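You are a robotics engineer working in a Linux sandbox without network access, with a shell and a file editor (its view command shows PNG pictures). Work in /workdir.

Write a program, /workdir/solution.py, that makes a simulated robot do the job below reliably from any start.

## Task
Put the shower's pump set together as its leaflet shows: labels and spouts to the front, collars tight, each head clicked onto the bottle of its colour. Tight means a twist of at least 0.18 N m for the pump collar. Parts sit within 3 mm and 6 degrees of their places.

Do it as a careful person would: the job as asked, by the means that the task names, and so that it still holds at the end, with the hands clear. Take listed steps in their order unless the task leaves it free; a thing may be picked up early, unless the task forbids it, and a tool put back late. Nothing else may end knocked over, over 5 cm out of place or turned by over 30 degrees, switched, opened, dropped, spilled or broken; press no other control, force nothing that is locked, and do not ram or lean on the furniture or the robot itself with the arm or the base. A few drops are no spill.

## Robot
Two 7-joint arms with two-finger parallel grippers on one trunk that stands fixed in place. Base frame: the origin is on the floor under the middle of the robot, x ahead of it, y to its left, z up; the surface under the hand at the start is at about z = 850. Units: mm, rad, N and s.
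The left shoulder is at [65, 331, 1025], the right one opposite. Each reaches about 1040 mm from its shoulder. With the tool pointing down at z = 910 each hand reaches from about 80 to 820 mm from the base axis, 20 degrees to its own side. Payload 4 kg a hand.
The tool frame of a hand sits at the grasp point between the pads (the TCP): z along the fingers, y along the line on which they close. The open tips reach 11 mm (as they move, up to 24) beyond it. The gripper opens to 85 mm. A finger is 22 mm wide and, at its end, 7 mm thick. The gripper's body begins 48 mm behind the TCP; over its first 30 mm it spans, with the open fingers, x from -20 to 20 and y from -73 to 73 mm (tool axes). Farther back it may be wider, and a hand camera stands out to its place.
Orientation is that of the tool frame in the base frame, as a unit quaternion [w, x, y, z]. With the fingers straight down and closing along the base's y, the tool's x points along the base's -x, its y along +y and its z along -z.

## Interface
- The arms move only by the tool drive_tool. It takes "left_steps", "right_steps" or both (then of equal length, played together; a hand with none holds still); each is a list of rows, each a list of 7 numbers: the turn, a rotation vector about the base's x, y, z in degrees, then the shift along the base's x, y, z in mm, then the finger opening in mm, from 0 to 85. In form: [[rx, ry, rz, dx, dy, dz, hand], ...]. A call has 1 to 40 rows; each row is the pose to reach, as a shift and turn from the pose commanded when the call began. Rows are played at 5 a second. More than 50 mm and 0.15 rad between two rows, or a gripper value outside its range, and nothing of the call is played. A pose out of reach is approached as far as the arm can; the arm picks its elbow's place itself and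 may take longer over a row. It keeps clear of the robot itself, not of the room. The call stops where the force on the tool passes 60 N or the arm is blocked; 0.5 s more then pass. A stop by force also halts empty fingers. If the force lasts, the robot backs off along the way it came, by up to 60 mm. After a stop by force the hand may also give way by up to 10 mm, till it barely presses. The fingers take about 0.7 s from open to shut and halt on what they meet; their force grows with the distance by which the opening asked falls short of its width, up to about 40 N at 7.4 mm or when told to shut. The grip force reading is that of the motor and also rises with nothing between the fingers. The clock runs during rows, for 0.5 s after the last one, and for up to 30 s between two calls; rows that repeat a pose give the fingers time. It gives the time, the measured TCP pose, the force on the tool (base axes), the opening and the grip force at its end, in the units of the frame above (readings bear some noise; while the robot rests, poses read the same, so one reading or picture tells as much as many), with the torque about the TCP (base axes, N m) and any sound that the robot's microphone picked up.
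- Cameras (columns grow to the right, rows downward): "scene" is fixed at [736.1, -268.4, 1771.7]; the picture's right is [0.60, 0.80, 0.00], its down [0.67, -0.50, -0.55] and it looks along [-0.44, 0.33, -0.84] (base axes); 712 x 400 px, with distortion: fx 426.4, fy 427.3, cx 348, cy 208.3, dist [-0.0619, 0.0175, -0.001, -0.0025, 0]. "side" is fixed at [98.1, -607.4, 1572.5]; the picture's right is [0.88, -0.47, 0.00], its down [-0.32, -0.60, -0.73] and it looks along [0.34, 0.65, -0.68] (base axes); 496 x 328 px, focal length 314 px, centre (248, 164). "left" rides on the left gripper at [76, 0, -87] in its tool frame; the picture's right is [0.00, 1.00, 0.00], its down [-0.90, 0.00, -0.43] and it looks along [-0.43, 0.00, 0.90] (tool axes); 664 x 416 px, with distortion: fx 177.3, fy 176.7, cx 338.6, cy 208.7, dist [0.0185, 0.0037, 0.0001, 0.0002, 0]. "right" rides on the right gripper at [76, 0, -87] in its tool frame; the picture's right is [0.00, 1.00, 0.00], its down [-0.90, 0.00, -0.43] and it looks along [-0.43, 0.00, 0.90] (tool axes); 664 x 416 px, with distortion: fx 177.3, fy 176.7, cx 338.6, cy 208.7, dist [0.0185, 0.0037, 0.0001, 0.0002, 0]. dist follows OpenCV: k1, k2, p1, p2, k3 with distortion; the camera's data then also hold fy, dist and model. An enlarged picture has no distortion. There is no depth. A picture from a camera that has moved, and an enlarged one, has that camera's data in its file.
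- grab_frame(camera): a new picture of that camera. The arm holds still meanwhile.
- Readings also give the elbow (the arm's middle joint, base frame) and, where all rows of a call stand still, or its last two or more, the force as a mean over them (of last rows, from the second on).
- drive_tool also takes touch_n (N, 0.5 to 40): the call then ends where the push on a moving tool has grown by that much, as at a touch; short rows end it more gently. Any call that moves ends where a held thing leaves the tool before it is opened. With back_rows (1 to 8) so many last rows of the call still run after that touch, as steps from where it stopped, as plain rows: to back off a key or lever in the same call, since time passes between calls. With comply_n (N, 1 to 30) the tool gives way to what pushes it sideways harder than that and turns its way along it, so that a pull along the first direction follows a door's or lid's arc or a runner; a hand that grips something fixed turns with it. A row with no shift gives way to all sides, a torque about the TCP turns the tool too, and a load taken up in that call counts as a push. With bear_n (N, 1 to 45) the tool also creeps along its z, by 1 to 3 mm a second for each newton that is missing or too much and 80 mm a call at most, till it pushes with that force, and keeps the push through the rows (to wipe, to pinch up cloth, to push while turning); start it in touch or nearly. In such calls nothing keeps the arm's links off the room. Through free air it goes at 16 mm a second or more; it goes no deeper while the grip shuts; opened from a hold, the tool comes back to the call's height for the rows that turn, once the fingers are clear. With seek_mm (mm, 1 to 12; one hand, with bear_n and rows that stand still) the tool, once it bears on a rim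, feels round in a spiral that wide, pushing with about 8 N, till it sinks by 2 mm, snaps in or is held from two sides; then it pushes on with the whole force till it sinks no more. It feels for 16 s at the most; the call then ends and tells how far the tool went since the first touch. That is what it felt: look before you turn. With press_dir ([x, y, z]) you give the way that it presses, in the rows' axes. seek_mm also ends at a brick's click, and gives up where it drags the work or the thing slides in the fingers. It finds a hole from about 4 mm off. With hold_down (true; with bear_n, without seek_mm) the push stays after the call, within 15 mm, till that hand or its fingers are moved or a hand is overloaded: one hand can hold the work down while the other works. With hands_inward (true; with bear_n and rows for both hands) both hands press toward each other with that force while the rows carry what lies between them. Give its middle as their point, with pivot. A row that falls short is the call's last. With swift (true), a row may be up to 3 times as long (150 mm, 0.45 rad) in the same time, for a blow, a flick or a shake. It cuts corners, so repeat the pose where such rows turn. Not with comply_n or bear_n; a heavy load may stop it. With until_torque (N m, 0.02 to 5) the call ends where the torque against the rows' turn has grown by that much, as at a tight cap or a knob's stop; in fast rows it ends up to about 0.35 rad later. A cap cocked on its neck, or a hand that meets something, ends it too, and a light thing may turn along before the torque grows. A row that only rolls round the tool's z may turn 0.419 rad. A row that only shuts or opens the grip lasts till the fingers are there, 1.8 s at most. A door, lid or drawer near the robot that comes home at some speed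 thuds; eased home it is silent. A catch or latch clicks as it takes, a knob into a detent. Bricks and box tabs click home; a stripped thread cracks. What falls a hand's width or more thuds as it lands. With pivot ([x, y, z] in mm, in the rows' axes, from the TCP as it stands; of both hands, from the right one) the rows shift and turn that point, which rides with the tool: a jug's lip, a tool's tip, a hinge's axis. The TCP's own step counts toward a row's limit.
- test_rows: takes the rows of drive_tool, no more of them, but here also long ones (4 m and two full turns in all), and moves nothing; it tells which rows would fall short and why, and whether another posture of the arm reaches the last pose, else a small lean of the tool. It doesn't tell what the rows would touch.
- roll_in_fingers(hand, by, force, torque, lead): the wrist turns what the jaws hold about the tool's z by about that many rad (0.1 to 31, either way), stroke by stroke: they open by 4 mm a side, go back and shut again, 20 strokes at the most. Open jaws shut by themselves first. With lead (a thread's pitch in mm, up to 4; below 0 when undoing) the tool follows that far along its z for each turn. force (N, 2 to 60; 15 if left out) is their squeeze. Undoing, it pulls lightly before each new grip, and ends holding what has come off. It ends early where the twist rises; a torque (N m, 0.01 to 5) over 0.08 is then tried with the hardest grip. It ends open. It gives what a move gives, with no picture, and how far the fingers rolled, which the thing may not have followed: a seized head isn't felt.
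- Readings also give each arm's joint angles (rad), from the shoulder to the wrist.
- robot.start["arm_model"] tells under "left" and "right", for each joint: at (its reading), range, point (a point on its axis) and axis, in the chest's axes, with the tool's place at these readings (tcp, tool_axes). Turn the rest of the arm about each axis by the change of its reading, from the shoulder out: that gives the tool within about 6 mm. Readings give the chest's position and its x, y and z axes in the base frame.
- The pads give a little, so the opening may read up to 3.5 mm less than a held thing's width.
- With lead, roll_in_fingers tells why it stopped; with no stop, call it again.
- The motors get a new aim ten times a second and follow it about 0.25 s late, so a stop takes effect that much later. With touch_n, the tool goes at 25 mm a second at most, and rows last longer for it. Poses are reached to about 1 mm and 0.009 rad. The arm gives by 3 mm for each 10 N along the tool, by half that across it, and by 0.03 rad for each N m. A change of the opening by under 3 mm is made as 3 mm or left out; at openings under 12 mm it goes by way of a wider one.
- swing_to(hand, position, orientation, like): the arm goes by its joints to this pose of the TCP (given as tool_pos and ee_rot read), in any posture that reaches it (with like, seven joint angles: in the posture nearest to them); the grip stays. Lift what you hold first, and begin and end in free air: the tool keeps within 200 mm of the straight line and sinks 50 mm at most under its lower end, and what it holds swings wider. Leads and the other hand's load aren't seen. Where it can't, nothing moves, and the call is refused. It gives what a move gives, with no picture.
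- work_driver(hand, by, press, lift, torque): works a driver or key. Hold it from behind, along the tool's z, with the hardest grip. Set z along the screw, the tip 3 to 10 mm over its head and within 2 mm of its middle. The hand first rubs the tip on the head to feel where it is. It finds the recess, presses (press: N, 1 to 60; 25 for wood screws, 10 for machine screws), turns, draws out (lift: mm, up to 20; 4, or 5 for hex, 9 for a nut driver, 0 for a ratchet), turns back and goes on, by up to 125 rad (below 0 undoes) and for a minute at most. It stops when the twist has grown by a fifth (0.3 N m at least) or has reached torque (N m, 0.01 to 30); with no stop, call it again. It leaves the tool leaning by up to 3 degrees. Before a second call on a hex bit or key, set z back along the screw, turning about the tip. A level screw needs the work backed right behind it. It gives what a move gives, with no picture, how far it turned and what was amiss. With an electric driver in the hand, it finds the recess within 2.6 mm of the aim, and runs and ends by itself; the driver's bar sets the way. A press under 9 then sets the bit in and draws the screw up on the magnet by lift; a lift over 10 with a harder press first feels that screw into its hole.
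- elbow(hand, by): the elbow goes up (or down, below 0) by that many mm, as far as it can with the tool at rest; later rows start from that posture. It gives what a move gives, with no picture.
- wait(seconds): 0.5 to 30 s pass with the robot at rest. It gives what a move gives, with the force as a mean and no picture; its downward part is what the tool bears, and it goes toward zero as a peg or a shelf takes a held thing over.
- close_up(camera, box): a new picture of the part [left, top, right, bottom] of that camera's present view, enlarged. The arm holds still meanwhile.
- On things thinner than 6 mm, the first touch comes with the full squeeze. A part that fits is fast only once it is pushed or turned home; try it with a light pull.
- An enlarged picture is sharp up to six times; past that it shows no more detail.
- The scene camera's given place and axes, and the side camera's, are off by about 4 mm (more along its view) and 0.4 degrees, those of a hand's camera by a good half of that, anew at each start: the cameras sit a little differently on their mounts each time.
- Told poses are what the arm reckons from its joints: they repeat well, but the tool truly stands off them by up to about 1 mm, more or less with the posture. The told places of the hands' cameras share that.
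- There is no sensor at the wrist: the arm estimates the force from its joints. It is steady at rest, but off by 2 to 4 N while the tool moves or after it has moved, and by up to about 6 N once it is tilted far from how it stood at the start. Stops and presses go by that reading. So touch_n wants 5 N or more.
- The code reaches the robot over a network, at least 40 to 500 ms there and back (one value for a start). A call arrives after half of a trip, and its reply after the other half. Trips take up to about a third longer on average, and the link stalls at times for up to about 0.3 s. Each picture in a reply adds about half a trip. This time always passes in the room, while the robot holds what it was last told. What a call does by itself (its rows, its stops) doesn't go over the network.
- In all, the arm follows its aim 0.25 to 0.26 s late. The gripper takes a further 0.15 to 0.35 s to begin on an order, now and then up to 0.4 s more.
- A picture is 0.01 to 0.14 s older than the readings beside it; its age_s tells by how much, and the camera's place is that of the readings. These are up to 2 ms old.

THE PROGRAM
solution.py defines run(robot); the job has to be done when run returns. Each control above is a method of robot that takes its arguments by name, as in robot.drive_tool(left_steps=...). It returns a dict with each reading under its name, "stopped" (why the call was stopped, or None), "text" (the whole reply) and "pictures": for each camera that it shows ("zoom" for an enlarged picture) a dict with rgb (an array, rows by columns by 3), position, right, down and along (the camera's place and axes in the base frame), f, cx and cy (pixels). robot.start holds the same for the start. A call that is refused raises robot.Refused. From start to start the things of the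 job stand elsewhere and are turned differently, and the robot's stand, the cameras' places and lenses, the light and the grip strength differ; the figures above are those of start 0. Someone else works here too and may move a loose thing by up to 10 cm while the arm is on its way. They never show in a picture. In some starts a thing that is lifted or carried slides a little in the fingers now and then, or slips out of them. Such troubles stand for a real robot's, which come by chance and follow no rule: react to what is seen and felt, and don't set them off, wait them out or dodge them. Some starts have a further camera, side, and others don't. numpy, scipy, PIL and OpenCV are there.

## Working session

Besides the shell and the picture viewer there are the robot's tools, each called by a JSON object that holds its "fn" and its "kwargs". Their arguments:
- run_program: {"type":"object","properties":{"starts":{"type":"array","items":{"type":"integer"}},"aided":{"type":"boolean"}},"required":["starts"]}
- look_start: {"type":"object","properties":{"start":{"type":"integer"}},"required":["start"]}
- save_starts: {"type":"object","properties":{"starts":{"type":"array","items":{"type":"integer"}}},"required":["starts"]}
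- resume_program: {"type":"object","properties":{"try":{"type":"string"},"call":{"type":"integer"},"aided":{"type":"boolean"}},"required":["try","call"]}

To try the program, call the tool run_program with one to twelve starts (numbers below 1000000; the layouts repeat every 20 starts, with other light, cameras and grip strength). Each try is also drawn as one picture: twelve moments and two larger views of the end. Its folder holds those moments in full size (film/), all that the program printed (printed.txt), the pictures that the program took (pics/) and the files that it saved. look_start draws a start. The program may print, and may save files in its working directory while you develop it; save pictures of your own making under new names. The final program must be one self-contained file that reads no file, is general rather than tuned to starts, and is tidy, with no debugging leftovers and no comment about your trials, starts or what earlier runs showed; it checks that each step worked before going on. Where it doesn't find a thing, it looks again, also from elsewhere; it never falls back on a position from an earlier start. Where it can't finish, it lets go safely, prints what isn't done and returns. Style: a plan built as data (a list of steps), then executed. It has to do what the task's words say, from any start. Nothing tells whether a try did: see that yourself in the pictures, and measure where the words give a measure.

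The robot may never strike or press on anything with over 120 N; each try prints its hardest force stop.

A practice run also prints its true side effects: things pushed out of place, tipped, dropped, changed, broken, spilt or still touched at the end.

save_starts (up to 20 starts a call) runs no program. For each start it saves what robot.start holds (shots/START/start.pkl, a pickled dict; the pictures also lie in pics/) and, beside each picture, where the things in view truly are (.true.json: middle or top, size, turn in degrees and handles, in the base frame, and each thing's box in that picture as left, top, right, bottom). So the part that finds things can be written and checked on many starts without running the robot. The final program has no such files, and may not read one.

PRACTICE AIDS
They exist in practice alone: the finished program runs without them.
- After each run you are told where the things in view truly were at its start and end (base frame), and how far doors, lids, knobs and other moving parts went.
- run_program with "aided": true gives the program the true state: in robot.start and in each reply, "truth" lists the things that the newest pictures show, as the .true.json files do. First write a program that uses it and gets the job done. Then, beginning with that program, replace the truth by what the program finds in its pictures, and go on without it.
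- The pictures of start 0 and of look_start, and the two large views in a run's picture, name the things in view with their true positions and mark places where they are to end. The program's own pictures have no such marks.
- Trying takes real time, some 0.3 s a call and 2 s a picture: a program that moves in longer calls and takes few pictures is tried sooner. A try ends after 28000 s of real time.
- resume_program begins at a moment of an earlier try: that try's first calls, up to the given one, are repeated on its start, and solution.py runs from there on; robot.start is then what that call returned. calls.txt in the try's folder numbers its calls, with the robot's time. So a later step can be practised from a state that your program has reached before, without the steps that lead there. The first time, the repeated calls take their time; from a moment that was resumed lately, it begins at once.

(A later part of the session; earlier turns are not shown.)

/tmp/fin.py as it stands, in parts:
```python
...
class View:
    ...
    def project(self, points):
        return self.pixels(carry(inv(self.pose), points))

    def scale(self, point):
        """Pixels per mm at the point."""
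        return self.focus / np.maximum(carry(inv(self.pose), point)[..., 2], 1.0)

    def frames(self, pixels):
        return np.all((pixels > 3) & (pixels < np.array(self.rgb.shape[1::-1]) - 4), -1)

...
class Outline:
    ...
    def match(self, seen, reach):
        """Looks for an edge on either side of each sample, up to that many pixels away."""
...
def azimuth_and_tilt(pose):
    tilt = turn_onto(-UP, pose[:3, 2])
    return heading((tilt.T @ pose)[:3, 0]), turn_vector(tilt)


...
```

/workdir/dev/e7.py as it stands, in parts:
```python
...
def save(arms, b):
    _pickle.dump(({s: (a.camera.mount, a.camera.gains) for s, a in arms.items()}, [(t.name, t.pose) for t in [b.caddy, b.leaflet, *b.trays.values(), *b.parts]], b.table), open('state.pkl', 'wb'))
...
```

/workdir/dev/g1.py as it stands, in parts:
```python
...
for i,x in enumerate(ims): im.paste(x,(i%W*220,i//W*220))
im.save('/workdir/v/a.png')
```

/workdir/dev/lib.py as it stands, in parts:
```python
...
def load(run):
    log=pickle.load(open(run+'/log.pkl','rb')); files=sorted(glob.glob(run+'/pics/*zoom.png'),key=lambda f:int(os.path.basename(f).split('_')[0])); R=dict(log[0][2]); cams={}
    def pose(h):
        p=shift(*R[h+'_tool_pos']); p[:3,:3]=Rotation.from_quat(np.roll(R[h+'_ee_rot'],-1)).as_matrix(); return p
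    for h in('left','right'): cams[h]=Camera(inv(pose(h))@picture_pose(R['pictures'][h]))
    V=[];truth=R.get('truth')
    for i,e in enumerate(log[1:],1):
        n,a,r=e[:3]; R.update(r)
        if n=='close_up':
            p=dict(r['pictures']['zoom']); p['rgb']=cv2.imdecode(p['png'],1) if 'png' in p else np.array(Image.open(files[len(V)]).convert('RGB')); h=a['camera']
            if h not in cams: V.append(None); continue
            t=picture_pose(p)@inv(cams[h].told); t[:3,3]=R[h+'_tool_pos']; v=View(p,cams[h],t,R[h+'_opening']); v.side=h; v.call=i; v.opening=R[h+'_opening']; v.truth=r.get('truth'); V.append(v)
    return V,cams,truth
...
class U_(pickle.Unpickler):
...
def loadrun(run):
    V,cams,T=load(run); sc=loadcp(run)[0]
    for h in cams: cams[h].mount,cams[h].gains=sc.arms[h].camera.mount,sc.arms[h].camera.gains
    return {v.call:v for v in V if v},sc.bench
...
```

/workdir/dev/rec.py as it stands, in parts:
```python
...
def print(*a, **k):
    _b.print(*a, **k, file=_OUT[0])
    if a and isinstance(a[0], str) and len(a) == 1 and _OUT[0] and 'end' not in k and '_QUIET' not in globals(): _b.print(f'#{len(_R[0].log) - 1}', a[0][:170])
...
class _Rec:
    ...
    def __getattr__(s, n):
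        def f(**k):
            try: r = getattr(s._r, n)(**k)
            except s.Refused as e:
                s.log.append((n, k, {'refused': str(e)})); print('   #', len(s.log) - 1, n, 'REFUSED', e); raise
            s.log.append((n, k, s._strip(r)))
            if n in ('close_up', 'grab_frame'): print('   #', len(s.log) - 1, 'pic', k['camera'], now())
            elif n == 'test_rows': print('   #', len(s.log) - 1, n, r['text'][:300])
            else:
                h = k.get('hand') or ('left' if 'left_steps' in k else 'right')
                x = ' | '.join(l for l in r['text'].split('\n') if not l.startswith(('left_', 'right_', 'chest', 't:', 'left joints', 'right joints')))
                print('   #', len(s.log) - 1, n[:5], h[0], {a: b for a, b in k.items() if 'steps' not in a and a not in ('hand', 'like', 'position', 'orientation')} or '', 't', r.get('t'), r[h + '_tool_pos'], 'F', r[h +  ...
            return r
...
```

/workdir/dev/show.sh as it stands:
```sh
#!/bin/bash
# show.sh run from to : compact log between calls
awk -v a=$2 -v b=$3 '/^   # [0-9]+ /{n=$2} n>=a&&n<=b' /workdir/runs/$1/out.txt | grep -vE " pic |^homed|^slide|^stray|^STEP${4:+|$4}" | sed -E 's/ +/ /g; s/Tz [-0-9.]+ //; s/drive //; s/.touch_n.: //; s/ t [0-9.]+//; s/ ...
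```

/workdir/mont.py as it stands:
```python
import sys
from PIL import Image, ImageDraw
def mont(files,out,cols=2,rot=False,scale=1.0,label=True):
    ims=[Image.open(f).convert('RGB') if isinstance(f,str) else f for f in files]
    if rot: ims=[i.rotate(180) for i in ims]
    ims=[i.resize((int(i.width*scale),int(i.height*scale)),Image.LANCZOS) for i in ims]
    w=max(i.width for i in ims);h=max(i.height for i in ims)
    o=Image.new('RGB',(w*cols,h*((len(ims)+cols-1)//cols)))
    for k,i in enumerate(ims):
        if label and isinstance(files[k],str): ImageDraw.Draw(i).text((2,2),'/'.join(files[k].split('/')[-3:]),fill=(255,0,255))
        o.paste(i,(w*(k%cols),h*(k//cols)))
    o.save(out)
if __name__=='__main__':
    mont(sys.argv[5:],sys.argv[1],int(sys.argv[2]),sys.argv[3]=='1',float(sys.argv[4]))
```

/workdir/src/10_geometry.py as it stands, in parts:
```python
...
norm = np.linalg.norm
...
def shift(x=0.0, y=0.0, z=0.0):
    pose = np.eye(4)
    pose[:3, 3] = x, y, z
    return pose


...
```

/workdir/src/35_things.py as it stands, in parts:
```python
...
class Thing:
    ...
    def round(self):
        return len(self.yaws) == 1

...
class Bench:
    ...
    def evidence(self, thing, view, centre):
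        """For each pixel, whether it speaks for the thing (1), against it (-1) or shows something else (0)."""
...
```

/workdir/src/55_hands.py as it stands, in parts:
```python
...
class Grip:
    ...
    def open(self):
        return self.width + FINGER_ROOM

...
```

```bash
cd /workdir && cat > dev/tr.py <<'E'
import sys,glob,re
AB={'cannot be passed':'shift','pushed clear':'sweep','not found':'NF','met something':'met','stood up':'stood','no longer':'gone','get hold':'nohold','cannot get at':'hopeless','left the tool':'slip','lost what':'slip','fell short':'short','was stopped':'STOP'}
for d in sorted(glob.glob(f'/workdir/runs/{sys.argv[1]}*')):
    s=d[-3:]; n=0
    for l in open(d+'/out.txt'):
        if m:=re.match(r'   # (\d+)',l): n=m[1]
        elif l.startswith('DROP'): s+=f"\n  {n} {re.match(r'DROP (.*?) [01]',l)[1].split()[-1]}:"
        elif l.startswith('RESULT'): s+=' OK'+(lambda t:'' if t.isdigit() and int(t)<10 else f'(tilt {t})')(l.strip(')\n').split()[-1])
        elif l.startswith('Could not yet'):
            if 'FORCED' not in l: s+=' '+next((v for k,v in AB.items() if k in l),l.split(':')[1].strip())+'@'+n
        elif l.startswith('Could not'): s+=' FAIL'
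        elif 'Error' in l or l.startswith('The hands') or 'Not done' in l: s+=' !'+l[:60].strip()
    print(re.sub(r'(: OK)\n ',r'\1;',s))
E
python dev/tr.py 040
```

```text
101
  116 bottle: sweep@143 sweep@170 sweep@197 sweep@224 sweep@252 sweep@279 FAIL !TypeError: 'NoneType' object is not subscriptable
103
  124 bottle: short@174 OK
  276 barrel: OK; 362 spring: OK; 402 spring: shift@444 shift@485 OK short@534
  538 spring: short@583 OK short@639 short@645 short@652 short@663 short@674 short@685 short@696 FAIL !the left arm fell short of its goal. Not done: tidy the spri !The hands could not be taken clear: the left arm fell short
105 slip@106
  137 bottle: sweep@167 met@196 short@249 OK gone@342
  393 barrel: OK gone@469 NF@556 NF@645 NF@702 NF@778 NF@852 NF@927 FAIL
  939 piston: OK; 990 piston: OK; 1042 collar: NF@1220 NF@1381 NF@1479 NF@1569 gone@1600 gone@1661 FAIL
  1672 head: OK(tilt None)
  1721 head: OK(tilt None)
  1776 brush: gone@1830 gone@1847 gone@1868 gone@1900 met@1921 gone@1938 FAIL
  1950 funnel: OK
107
  112 bottle: OK; 211 barrel: short@261 short@306 met@335 hopeless@359 met@375 met@392 FAIL
  403 spring: OK; 459 spring: shift@502 OK(tilt 180)
  554 spring: shift@595 OK(tilt 179) STOP@648 short@653 short@658 STOP@664 short@674 STOP@677 STOP@680 short@683 STOP@686 STOP@687 STOP@688 STOP@689 FAIL STOP@691 STOP@693 STOP@695 STOP@697 short@699 STOP@701 short@703 FAIL short@705 STOP@707
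  744 head: OK(tilt None)
  794 head: OK(tilt None)
  853 brush: met@879 OK gone@936 short@957 short@976 short@993 short@1010 short@1027 short@1044 FAIL
110
  112 bottle: OK; 211 barrel: OK; 280 spring: shift@324 OK
  376 spring: sweep@411 shift@453 shift@493 shift@533 shift@574 shift@614 FAIL
  626 piston: OK; 667 piston: OK STOP@717 short@722 short@732 STOP@734 STOP@736 STOP@739 short@742 short@745 short@748 STOP@749 FAIL STOP@750 STOP@751 STOP@752 STOP@753 STOP@754 STOP@756 STOP@758 FAIL
  768 brush: shift@804 OK short@855 short@864 slip@870 nohold@881
  917 funnel: OK
114
  110 bottle: stood@160 OK
  264 barrel: OK; 379 spring: shift@418 shift@456 OK
  505 spring: NF@594 NF@697 NF@786 NF@873 NF@960 NF@1022 FAIL
  1034 piston: NF@1106 NF@1179 NF@1250 NF@1309 NF@1370 NF@1429 FAIL
  1441 collar: nohold@1513 nohold@1547 nohold@1579 sweep@1609 sweep@1639 nohold@1688 FAIL
  1699 head: OK(tilt None)
  1750 head: hopeless@1774 hopeless@1794 hopeless@1814 hopeless@1833 hopeless@1853 hopeless@1873 FAIL
  1885 brush: OK; 1950 funnel: sweep@1978 sweep@2006 NF@2088 NF@2155 NF@2274 NF@2363 FAIL
117
  130 bottle: short@181 OK
  284 barrel: OK(tilt 10)
  354 spring: OK; 393 spring: NF@511 NF@588 NF@667 NF@744 NF@835 NF@892 FAIL
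  904 piston: sweep@947 shift@987 OK STOP@1040
  1043 piston: OK STOP@1100 short@1106 short@1110 STOP@1116 STOP@1126 short@1137 short@1148 FAIL !the left arm fell short of its goal. Not done: tidy the pist !The hands could not be taken clear: the left arm fell short
119
  119 bottle: OK; 218 barrel: OK; 286 spring: shift@325 shift@367 shift@408 shift@449 shift@490 shift@531 FAIL
  543 piston: OK; 582 piston: OK; 650 collar: short@704 short@758 short@810 short@849 short@903 short@958 FAIL
  970 head: OK(tilt None)
  1019 head: OK(tilt None)
  1093 brush: short@1105 short@1116 short@1142 short@1155 short@1184 short@1198 FAIL
  1210 funnel: NF@1271 short@1302 short@1305 short@1307 short@1309 short@1311 FAIL !The hands could not be taken clear: the right arm fell short
```

```bash
cd /workdir; cat > dev/j.py <<'E'
import sys,pickle,numpy as np,glob
from lib import *
for a in sys.argv[1:]:
    run,_,rng=a.partition(':'); L=pickle.load(open(glob.glob(f'/workdir/runs/{run.replace("_","_start")}')[0]+'/log.pkl','rb')); print(run)
    for r in rng.split(','):
      lo,_,hi=r.partition('-')
      for n in range(int(lo),int(hi or lo)+1):
        name,k,r=L[n]
        if name=='close_up': continue
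        h=k.get('hand') or ('left' if 'left_steps' in k else 'right')
        if 'refused' in r: print(n,name,h[0],r['refused'][:150]); continue
        p=shift(*r[h+'_tool_pos']); p[:3,:3]=Rotation.from_quat(np.roll(r[h+'_ee_rot'],-1)).as_matrix(); az,t=azimuth_and_tilt(p)
        x=' | '.join(l for l in r['text'].split('\n') if not l.startswith(('left_','right_','chest','t:')))
        I=lambda v:' '.join(str(int(round(u))) for u in v)
        print(n,name[:2],h[0],'row',I(k[h+'_steps'][-1][:6]) if h+'_steps' in k else '','| at',I(p[:3,3]),'az',I([az]),'tilt',I(t[:2]),'| j',I(np.degrees(r[h+'_joint angles'])),'|',x[:110])
E
cd dev; python - <<'E'
import pickle,numpy as np
L=pickle.load(open('/workdir/runs/040_start103/log.pkl','rb')); m=L[0][2]['arm_model']
for s in m: print(s,{k:np.round(v,2 if k in('at','range','axis','tool_axes') else 0).tolist() for k,v in m[s].items() if not isinstance(v,str)}) if s in('left','right') else print(s,m[s])
E
python j.py 040_103:170-174 040_107:255-261,646-650 040_119:700-704,1102-1105
```

```text
left {'at': [0.82, 0.4, 1.31, 1.4, -0.39, 1.62, -2.7], 'range': [[-3.05, 3.05], [-2.2, 2.2], [-3.05, 3.05], [0.03, 2.53], [-3.05, 3.05], [-2.04, 2.04], [-3.05, 3.05]], 'point': [[60.0, 330.0, -128.0], [64.0, 334.0, 0.0], [124.0, 278.0, 194.0], [183.0, 212.0, 385.0], [374.0, 296.0, 393.0], [470.0, 341.0, 399.0], [470.0, 341.0, 232.0]], 'axis': [[0.0, 0.0, -1.0], [0.73, 0.68, 0.0], [0.27, -0.29, 0.92], [-0.41, 0.83, 0.38], [0.9, 0.43, 0.05], [-0.43, 0.9, 0.0], [0.0, 0.0, -1.0]], 'slides': [0.0, 0.0, 0.0, 0.0, 0.0, 0.0, 0.0], 'tcp': [470.0, 341.0, 89.0], 'tool_axes': [[-1.0, 0.0, 0.0], [0.0, 1.0, 0.0], [0.0, 0.0, -1.0]]}
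right {'at': [0.72, 0.27, -0.01, 1.09, 0.0, 1.79, 2.42], 'range': [[-3.05, 3.05], [-2.2, 2.2], [-3.05, 3.05], [0.03, 2.53], [-3.05, 3.05], [-2.04, 2.04], [-3.05, 3.05]], 'point': [[60.0, -330.0, -128.0], [64.0, -334.0, 0.0], [110.0, -302.0, 203.0], [147.0, -261.0, 406.0], [295.0, -122.0, 451.0], [372.0, -53.0, 474.0], [372.0, -53.0, 306.0]], 'axis': [[0.0, 0.0, 1.0], [-0.66, 0.75, 0.0], [-0.2, -0.17, -0.96], [-0.66, 0.75, 0.0], [-0.73, -0.65, -0.22], [-0.66, 0.75, 0.0], [-0.0, -0.0, 1.0]], 'slides': [0.0, 0.0, 0.0, 0.0, 0.0, 0.0, 0.0], 'tcp': [372.0, -52.0, 164.0], 'tool_axes': [[-1.0, -0.0, -0.0], [-0.0, 1.0, 0.0], [0.0, 0.0, -1.0]]}
040_103
170 dr r row -19 14 0 30 41 -35 | at 506 275 1005 az -56 tilt 3 -20 | j 60 67 3 3 13 97 -112 | right hand out of reach, approached as far as the arm can: row 10 (row 10: joint 4 at its end (1 is at the sho
171 dr r row 0 0 0 0 0 0 | at 506 275 1005 az -56 tilt 3 -20 | j 60 67 3 3 13 97 -112 | right joints allow a turn about the tool's z of: [1.047, -4.887]
172 dr r row 0 0 0 0 0 45 | at 504 273 1013 az -56 tilt 3 -20 | j 60 67 4 2 12 98 -112 | right hand out of reach, approached as far as the arm can: row 2 (row 2: joint 4 at its end (1 is at the shoul
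173 dr r row -15 11 0 25 35 11 | at 504 274 1013 az -56 tilt 3 -20 | j 60 67 4 2 12 98 -112 | right hand out of reach, approached as far as the arm can: row 1 (row 1: joint 4 at its end (1 is at the shoul
174 dr r row 5 -4 0 0 0 19 | at 504 272 1033 az -57 tilt 8 -23 | j 61 53 5 30 12 78 -116 | right joints allow a turn about the tool's z of: [1.047, -5.236]
040_107
255 dr l row 0 0 0 0 0 -15 | at 32 588 1054 az 0 tilt 0 -17 | j -58 -6 52 111 -12 79 114 | left joints allow a turn about the tool's z of: [2.793, -5.061]
257 dr l row 0 0 0 0 0 75 | at 32 588 1130 az 0 tilt 0 -17 | j -57 -9 50 99 -10 92 106 | left joints allow a turn about the tool's z of: [2.793, -4.887]
258 sw l row  | at 69 373 1130 az 0 tilt 0 -4 | j -76 -39 5 113 -1 105 79 | 
259 dr l row 0 0 0 0 0 0 | at 69 373 1130 az 0 tilt 0 -4 | j -76 -39 5 113 -1 105 79 | left joints allow a turn about the tool's z of: [4.189, -5.934]
260 dr l row 0 0 0 0 0 -62 | at 68 372 1099 az 0 tilt 0 -4 | j -76 -40 5 119 -1 100 79 | left hand out of reach, approached as far as the arm can: row 2 (row 2: the arm would meet the robot's body; s
261 dr l row 0 0 0 0 0 -31 | at 68 372 1099 az 0 tilt 0 -4 | j -76 -40 5 119 -1 100 79 | left hand out of reach, approached as far as the arm can: row 1 (row 1: the arm would meet the robot's body; s
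647 dr l row -3 -1 11 -55 -321 0 | at 302 -213 1045 az 14 tilt -2 1 | j 56 43 -24 47 15 92 -88 | left joints allow a turn about the tool's z of: [4.887, -1.745] | stops so far: 1 | stopped in row 11 (left ha
648 dr l row 0 0 0 0 0 0 | at 303 -212 1046 az 14 tilt 0 0 | j 57 43 -24 45 16 94 -87 | left joints allow a turn about the tool's z of: [4.887, -1.745] | stops so far: 1
649 dr l row -1 -2 -3 -1 -41 2 | at 307 -230 1047 az 12 tilt -2 0 | j 58 45 -23 41 17 94 -86 | left joints allow a turn about the tool's z of: [4.712, -1.745] | stops so far: 1
650 dr l row -1 -1 -1 -6 -24 0 | at 301 -230 1049 az 13 tilt 0 1 | j 60 47 -23 36 16 99 -86 | left joints allow a turn about the tool's z of: [4.712, -1.745] | stops so far: 2 | stopped in row 2 (left han
040_119
701 dr r row 0 0 0 0 0 38 | at 290 -418 1130 az 0 tilt 0 12 | j 92 -33 66 95 25 110 -26 | right joints allow a turn about the tool's z of: [3.316, -3.665]
702 swing_to r it found no way there; nothing moved
703 dr r row 0 -16 0 -280 359 0 | at 22 -76 1130 az 0 tilt 0 -3 | j -22 -49 -44 97 -34 114 -28 | right hand out of reach, approached as far as the arm can: row 14 (row 14: the arm would meet the robot's body
704 dr r row 0 -1 0 -12 17 0 | at 23 -76 1130 az 0 tilt 0 -3 | j -22 -49 -44 97 -34 114 -28 | right hand out of reach, approached as far as the arm can: row 1 (row 1: the arm would meet the robot's body; 
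1104 dr l row 0 -12 0 -300 -57 -87 | at 103 356 1088 az 0 tilt 0 2 | j 0 -38 6 120 4 99 5 | left hand out of reach, approached as far as the arm can: row 9 (row 9: the arm would meet the robot's body; s
1105 dr l row 0 -2 0 -54 -10 -16 | at 104 356 1089 az 0 tilt 0 2 | j 0 -37 6 120 4 99 5 | left hand out of reach, approached as far as the arm can: row 1 (row 1: the arm would meet the robot's body; s
```

```bash
cd /workdir && grep -h "was stopped" runs/040*/out.txt | sed -E 's/.*was stopped: stopped in row [0-9]+ \((left|right) hand\)//' | cut -c1-200 | sort | uniq -c; grep -hoE "\(row [0-9]+: [^;)]*" runs/040*/out.txt | sed -E 's/\(row [0-9]+: //' | sort | uniq -c; cd dev; python j.py 040_103:534,583,639 040_105:249 040_107:957 040_110:717,855,864 040_117:181,1040 040_119:1302,1305 | cut -c1-190; sed -n '/^def hoops/p' ../src/35_things.py >/dev/null
```

```text
     30 : the arm was blocked (hand on the other arm); the commanded pose is now the measured one.
      2 : the held thing left the tool; the commanded pose is now the measured one.
      9 joint 4 at its end (1 is at the shoulder
     29 the arm would meet the other arm
     52 the arm would meet the robot's body
040_103
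534 dr l row 0 0 0 0 0 0 | at 415 -139 1047 az 1 tilt -1 0 | j 44 42 -22 47 14 92 -60 | left joints allow a turn about the tool's z of: [4.363, -2.094]
583 dr r row 0 0 0 0 0 45 | at 397 -256 926 az 62 tilt -1 0 | j 41 16 36 116 -11 52 62 | right joints allow a turn about the tool's z of: [5.236, -2.269]
639 dr l row -2 0 0 1 -3 16 | at 414 -140 1053 az 8 tilt 0 0 | j 46 43 -20 45 13 95 -67 | left joints allow a turn about the tool's z of: [4.538, -2.094]
040_105
249 dr r row 5 -4 0 0 0 20 | at 519 242 1033 az 55 tilt 13 -11 | j 48 53 -12 29 11 82 1 | right joints allow a turn about the tool's z of: [3.142, -3.142]
040_107
957 dr l row 0 -3 0 -17 13 -2 | at 106 271 1072 az 0 tilt 0 -12 | j 41 -42 -13 124 1 89 -51 | left hand out of reach, approached as far as the arm can: row 1 (row 1: the arm would meet the r
040_110
717 dr l row 0 0 0 0 0 0 | at 377 -312 1059 az -6 tilt -18 -7 | j 58 47 -17 38 12 77 -62 | left joints allow a turn about the tool's z of: [4.363, -2.094] | stops so far: 1
855 dr r row 5 -3 -1 5 6 27 | at 319 252 1118 az -4 tilt 8 -4 | j 60 46 -25 27 20 100 -76 | right joints allow a turn about the tool's z of: [1.745, -4.538] | stops so far: 19
864 dr r row -3 2 0 -2 -3 -16 | at 324 262 1021 az -4 tilt 2 -2 | j 60 52 -23 33 19 95 -76 | right joints allow a turn about the tool's z of: [1.745, -4.363] | stops so far: 19
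040_117
181 dr r row 5 -4 0 0 0 21 | at 511 275 1032 az 10 tilt 23 -3 | j 55 54 30 30 -40 82 -31 | right joints allow a turn about the tool's z of: [2.618, -3.665]
1040 dr l row 0 0 0 0 0 0 | at 452 -158 1061 az 2 tilt -1 0 | j 46 49 -21 29 15 102 -58 | left joints allow a turn about the tool's z of: [4.189, -2.094] | stops so far: 1
040_119
1302 dr r row 0 7 0 28 -153 0 | at 78 99 1070 az 0 tilt 0 -24 | j 69 29 -58 83 44 96 -127 | right hand out of reach, approached as far as the arm can: row 1 (row 1: the arm would meet the ro
1305 dr r row 38 22 8 191 -346 0 | at 85 87 1080 az 0 tilt 1 -23 | j 63 27 -62 85 43 95 -126 | right hand out of reach, approached as far as the arm can: row 1 (row 1: the arm would meet the
```

```bash
cd /workdir && cat > dev/ev.sh <<'E'
#!/bin/bash
# ev.sh run from to regex : event lines with call numbers
awk -v a=$2 -v b=$3 '/^   # [0-9]+ /{n=$2;next} n>=a&&n<=b{print n,$0}' /workdir/runs/${1/_/_start}/out.txt | grep -E "^[0-9]+ (${4:-DROP|SEEN|EXAM|TRUTH|grasp|PICK|sweep|pass})" | sed -E 's/array//g; s/[][(),]/ /g; s/ +/ /g; s/([0-9]{2})\.[0-9]*/\1/g; s/real.*//' | cut -c1-130
E
chmod +x dev/ev.sh; dev/ev.sh 040_110 376 500; dev/ev.sh 040_119 286 370
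```

```text
376 DROP spring 0.15 499 -244 1009 lean -24 -17 yaw 101
390 SEEN spring 475 -247 861 0.87
403 EXAM spring 475 -259 861 lean -88 5.7 yaw 177 0.92
403 TRUTH 477 -247 861 90 err -0.48 -1.21 0.66 88 
403 sweep 497 -235 884 lean -0. -0. yaw 30 -17 -10 
423 SEEN spring 455 -247 861 0.88
436 EXAM spring 454 -236 861 lean 87 3.7 yaw 1.9 0.87
436 TRUTH 456 -248 861 90 err -0.74 0.39 0.7 88 
436 grasp right 9.5 18 -4.18 18 18 lean -87 -19 yaw -14
442 PICK spring 455 -235 861 lean 87 3.3 yaw 1.6 moved 0.41 0.84 -0. 0.73
465 SEEN spring 458 -300 861 0.84
478 EXAM spring 457 -289 861 lean 88 3.96 yaw -170 0.87
478 TRUTH 459 -301 861 90 err -0.79 0.76 0.55 89 
478 grasp right 9.4 25 -19 -2.87 25 lean 13 -89 yaw 71
482 PICK spring 457 -290 861 lean 88 2.72 yaw -171 moved 0.26 -0.87 -0. 0.71
286 DROP spring 0.76 315 27 1009 lean -0.03 0.06 yaw -29
299 SEEN spring 403 -92 855 0.92
311 EXAM spring 404 -103 855 lean -87 -9.68 yaw 162 0.86
311 TRUTH 403 -92 856 90 err 0.71 -1.18 0.1 88 
311 grasp right 5.5 10 -22 1.4 10 lean -5.57 -89 yaw -93
315 PICK spring 404 -103 855 lean -88 -3.82 yaw 158 moved -0.09 0. -0. 0.65
339 SEEN spring 289 -367 860 0.83
351 EXAM spring 289 -356 860 lean 89 4.45 yaw 0.2 0.9
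351 TRUTH 290 -368 861 90 err -0.14 0.69 -0.18 90 
351 grasp right 5.2 10 -22 0.03 10 lean -0.11 -90 yaw 89
357 PICK spring 289 -356 860 lean 89 10 yaw 9.9 moved -0.17 0.28 0. 0.7
```

```bash
cd /workdir && dev/ev.sh 040_105 440 520 "SEEN|EXAM|TRUTH|grasp|PICK" | head -14; echo; dev/ev.sh 040_117 393 511 "DROP|EXAM|TRUTH" | head -8; echo;  dev/ev.sh 040_105 1042 1120 "DROP|EXAM|TRUTH" | head -7; echo; dev/ev.sh 040_105 1776 1850 | head -14
```

```text
464 grasp right 8.7 17 0. 0. 35 lean -0. 0. yaw 0.0
468 PICK spring 330 -308 855 lean -0. 0.01 yaw -0.0 moved -3.06 1.23 -0. 0.1
481 SEEN spring 353 -364 865 0.74
493 EXAM spring 354 -364 855 lean 0. -0. yaw 6.2 0.63
493 TRUTH 354 -365 866 0 err False
507 SEEN spring 354 -365 865 0.8
519 EXAM spring 354 -364 855 lean 0. 0. yaw -3.0 0.56
519 TRUTH 354 -365 866 0 err False

393 DROP spring 0.71 483 67 1009 lean -0.03 -0.23 yaw 0.0
420 EXAM spring 450 315 854 lean -0. -0. yaw -1.0 -0.4
420 TRUTH 456 50 856 90 err False
434 EXAM spring 479 241 871 lean 89 5.18 yaw -86 0.11
434 TRUTH 456 50 856 90 err False
472 EXAM spring 642 187 892 lean 88 -6.52 yaw 179 0.31
472 TRUTH 456 50 856 90 err False
486 EXAM spring 646 191 880 lean 2.1 -13 yaw 23 0.33

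1042 DROP collar 0.66 473 10 1040 lean -0.18 -0.08 yaw -0.0
1066 EXAM collar 418 148 882 lean 24 86 yaw -16 0.56
1066 TRUTH 474 10 976 0 err False
1083 EXAM collar 446 152 882 lean 5.92 28 yaw -31 0.51
1083 TRUTH 474 10 976 0 err False
1108 EXAM collar 368 -22 882 lean 25 86 yaw -16 0.59
1108 TRUTH 474 10 976 0 err False

1776 DROP brush 0.83 405 45 1040 lean -0.1 0.07 yaw -0.3
1787 SEEN brush 311 -279 861 0.93
1799 EXAM brush 352 -350 855 lean -0. -0. yaw -6.1 -0.19
1799 TRUTH 403 18 899 120 err False
1822 SEEN brush 640 207 860 0.93
1826 EXAM brush 663 168 996 lean -98 -150 yaw -174 0.79
1826 TRUTH 403 18 899 120 err 260 151 45 179 
1826 grasp left 1.8 28 4.84 0.74 9.74 lean -24 163 yaw -171
1829 PICK brush 664 165 996 lean -86 -156 yaw -177 moved 0.91 -3. -0. 0.19
1840 SEEN brush 667 12 931 0.77
1843 EXAM brush 674 -49 850 lean 0. 0. yaw -0.0 1.04
1843 TRUTH 403 18 899 120 err 271 -67 3.5 0 
1843 grasp right 40 95 -3.55 0. 108 lean -0. -15 yaw 0.0
1846 PICK brush 674 -50 850 lean 0.01 0.01 yaw 3.0 moved -0.49 -1.52 -0. 0.4
```

```bash
cd /workdir && cat > dev/exs.py <<'E'
import sys,glob,re,numpy as np,collections
def exams(pat):
  for d in sorted(glob.glob(f'/workdir/runs/{pat}*')):
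    e=None
    for l in open(d+'/out.txt'):
        N=lambda s:[float(x) for x in re.findall(r'-?\d+\.?\d*',s)]
        if m:=re.match(r'   # (\d+)',l): n=int(m[1])
        elif l.startswith('SEEN'): seen=N(l); kind=l.split('[')[0].split()[-1]; e=None
        elif l.startswith('EXAM'): e=N(l); ne=n
        elif l.startswith('TRUTH') and e:
            t=N(l); true=len(t)>3 and np.linalg.norm(np.array(t[:3])-seen[:3])<22
            yield d,ne,kind,true,seen,e,t
if __name__=='__main__':
  R=collections.defaultdict(lambda:([],[])); done=set()
  for d,n,kind,true,seen,e,t in exams(sys.argv[1]):
    key=(d,kind,tuple(np.round(np.array(t[:3] if true else seen[:3])/15)))
    if key in done: continue
    done.add(key)
    bad=true and len(t)>7 and (np.linalg.norm(t[4:7])>(4 if kind in('spring','collar','piston') else 12) or min(abs(t[7]-t[3]),abs(180-t[7]-t[3]) if kind=='spring' else 99)>12)
    R[kind][int(true)].append((e[-1],f"{int(100*e[-1])}"+(f"({d[-3:]}:{n}{'!'*bool(bad)})" if bad or true and e[-1]<.75 or not true and e[-1]>.68 else '')))
  for k,(f,t) in R.items(): print(k,'TRUE',*[s for _,s in sorted(t)],'\n   FALSE',len(f),*[s for _,s in sorted(f)[-6:]])
E
python dev/exs.py 040
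```

```text
bottle TRUE 87 91 106 109 110 110 111 111 112 112 113 113 113 115 118 118 
   FALSE 0
barrel TRUE 22(107:245) 93 108 110 112 112 114 
   FALSE 8 70(107:348) 74(107:330) 79(107:359) 84(107:387) 103(107:370) 106(117:303)
spring TRUE 63(105:493) 71(103:389) 76 78 78 81 83 84 84 84 85 86 86 87 87 90 90 91 91 92 
   FALSE 17 31 31 33 50 51 59
piston TRUE 109 111 114 118 119 120 122 123 127 133 
   FALSE 1 11
collar TRUE 
   FALSE 35 66 72(114:1505) 84(114:1571) 84(114:1603) 84(114:1680) 87(114:1539)
head TRUE 
   FALSE 10 122(105:1696) 124(119:994) 126(119:1049) 127(105:1749) 134(107:824) 140(107:733)
brush TRUE 97 100 100 103 
   FALSE 11 79(105:1826) 84(105:1914) 85(105:1896) 98(105:1934) 99(107:875) 104(105:1843)
funnel TRUE 79 81 84 112 112 
   FALSE 15 22 26 35 35 50 59
```

```bash
cd /workdir/dev && cat > ex.py <<'E'
from lib import *
import functools
@functools.lru_cache(2)
def LR(run): return loadrun(run)[0]
def exam(a):
    run,n=a.split(':'); n=int(n); run='/workdir/runs/'+run.replace('_','_start'); V=LR(run)
    f=[f for f in sorted(glob.glob(run+'/[se][ex]*.pkl'),key=lambda f:f[-8:]) if int(f[-8:-4])>=n][0]; n=int(f[-8:-4])
    sc,part,place,*k=U_(open(f,'rb')).load(); return sc,part,place,[V[c] for c in V if c<=n][-(k[0] if k else 6):]
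def crop(v,im,P,mm,s=200):
    c=v.project(np.array(P,float)); kk=s/mm/v.scale(P); return cv2.warpAffine(im,np.array([[kk,0,s/2-kk*c[0]],[0,kk,s/2-kk*c[1]]]),(s,s),flags=cv2.INTER_CUBIC)
def sheet(rows,f='/workdir/v/a.png'):
    rows=[np.hstack([x if x.ndim==3 else np.dstack([x]*3) for x in r]) for r in rows]; W=max(r.shape[1] for r in rows)
    Image.fromarray(np.vstack([np.pad(r,((0,0),(0,W-r.shape[1]),(0,0))) for r in rows])).save(f)
if __name__=='__main__':
    rows=[]
    for a in sys.argv[1:]:
        a,_,at=a.partition('@'); sc,part,place,views=exam(a); P=np.array(eval(at),float) if at else place
        views=[v for v in views if v.frames(v.project(P))][:4]; mm=3*part.shape.reach+10
        rows.append([crop(v,np.uint8(255*(v.rgb/255)**.7),P,mm,170) for v in views]+[crop(v,np.uint8(127+127*sc.bench.evidence(part,v,place)),P,mm,170) for v in views])
    sheet(rows)
E
rm -f ../v/*.png; python ex.py 040_105:493 040_103:389 040_117:400@456,50,856 040_105:1050@474,10,976 040_114:1539@457,-43,907 040_114:1770
```

```text
(no output)
```

View /workdir/v/a.png

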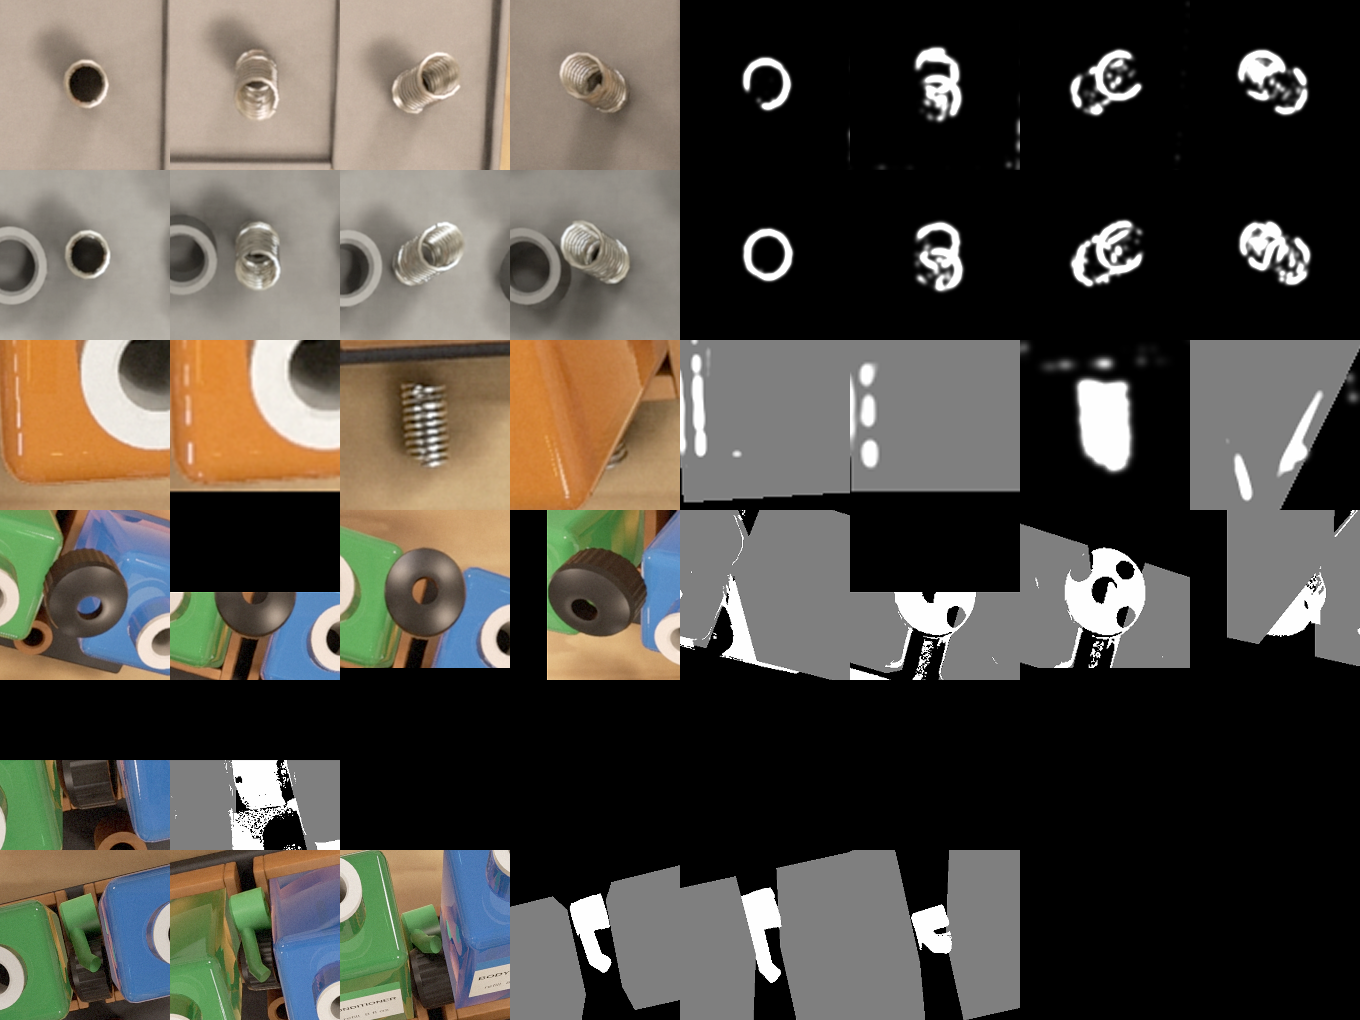

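```bash
cd /workdir/dev && cat > g4.py <<'E'
from ex import *
r=[]
for a,P,mm in (('040_101:139',(457,116,876),260),('040_101:275',(457,116,876),260),('040_107:325',(228,205,858),200),('040_105:1780',(404,18,898),200),('040_119:655',(313,37,884),110),('040_114:1972',None,160)):
    sc,part,place,views=exam(a); P=place if P is None else np.array(P,float)
    v=min(views,key=lambda v:norm(v.project(P)-(332,208))+2*norm((v.eye-P)[:2])); r.append(crop(v,np.uint8(255*(v.rgb/255)**.7),P,mm,330))
sheet([r[:3],r[3:]])
E
rm -f ../v/*.png; python g4.py; ./ev.sh 040_101 116 230 "EXAM|sweep"; ./show.sh 040_start101 139 143 "EXAM|TRUTH|FOUND|sweep|Could"; ./ev.sh 040_107 211 392 "EXAM|grasp";./ev.sh 040_114 1950 2006 "EXAM|sweep"
```

```text
137 EXAM blue bottle 467 141 875 lean 89 -9.46 yaw -96 1.1
137 sweep 465 13 875 lean -0. 0. yaw -90 0. 20 
164 EXAM blue bottle 465 158 875 lean 89 -6.2 yaw -94 1.11
164 sweep 465 29 887 lean -0. 0. yaw 0.0 0. 20 
191 EXAM blue bottle 462 176 875 lean 89 -3.4 yaw -92 1.12
191 sweep 464 191 887 lean -0. 0. yaw 0.0 0. -20 
218 EXAM blue bottle 462 156 875 lean 89 -3.43 yaw -92 1.11
218 sweep 463 28 887 lean -0. 0. yaw 0.0 0. 20 
 # 139 l [465.1, 12.9, 914.9] F [-0.4, 0.4, -0.1] op 0.0 23.6  
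 # 140 l {8} [464.8, 12.8, 875.3] F [-0.3, 0.2, -0.2] op 0.0 23.6  
 # 141 l {8} [465.2, 32.5, 875.5] F [0.0, 0.8, 0.2] op 0.0 23.7  
 # 142 l [465.4, 32.6, 920.3] F [-1.5, 0.5, -0.6] op 0.0 23.6  
 # 143 l [464.8, 32.6, 1032.8] F [-0.4, 0.1, 0.5] op 0.0 23.2  
245 EXAM barrel 238 222 964 lean -0. 0.02 yaw -168 0.22
290 EXAM barrel 236 276 965 lean -153 92 yaw 171 0.28
330 EXAM barrel 581 40 1001 lean -105 144 yaw -171 0.74
330 grasp right 39 80 -0. -0. 62 lean 0. -0.02 yaw -177
348 EXAM barrel 552 -146 849 lean -0.01 0.04 yaw -0.0 0.7
359 EXAM barrel 554 -171 895 lean -17 34 yaw 8.9 0.79
370 EXAM barrel 644 -156 861 lean 1.35 -89 yaw -179 1.03
370 grasp right 39 80 17 -0. 80 lean -0. 90 yaw -146
387 EXAM barrel 584 -160 959 lean -0. 0.02 yaw -171 0.84
387 grasp right 39 80 -0. -0. 62 lean 0.01 -0.02 yaw -165
392 grasp right 9.2 17 -0. 0. 35 lean -0. -0. yaw 75
1972 EXAM funnel 346 180 860 lean 48 -60 yaw -29 0.79
1972 sweep 276 162 875 lean -0. 0. yaw 0.0 20 0. 
2000 EXAM funnel 362 175 861 lean 48 -61 yaw 168 0.81
2000 sweep 373 149 883 lean -0. 0. yaw -15 -82 22 Traceback (most recent call last):
  File "/workdir/dev/g4.py", line 4, in <module>
    sc,part,place,views=exam(a); P=place if P is None else np.array(P,float)
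                        ~~~~^^^
  File "/workdir/dev/ex.py", line 7, in exam
    f=[f for f in sorted(glob.glob(run+'/[se][ex]*.pkl'),key=lambda f:f[-8:]) if int(f[-8:-4])>=n][0]; n=int(f[-8:-4])
      ~~~~~~~~~~~~~~~~~~~~~~~~~~~~~~~~~~~~~~~~~~~~~~~~~~~~~~~~~~~~~~~~~~~~~~~~~~~~~~~~~~~~~~~~~~~~^^^
IndexError: list index out of range
```

View /workdir/v/a.png

```text
The path /workdir/v/a.png does not exist. Please provide a valid path.
```

```bash
cd /workdir/dev && sed -i 's/040_101:275/040_101:268/; s/040_101:139/040_101:135/; s/040_107:325/040_107:215/' g4.py && python g4.py
```

```text
(no output)
```

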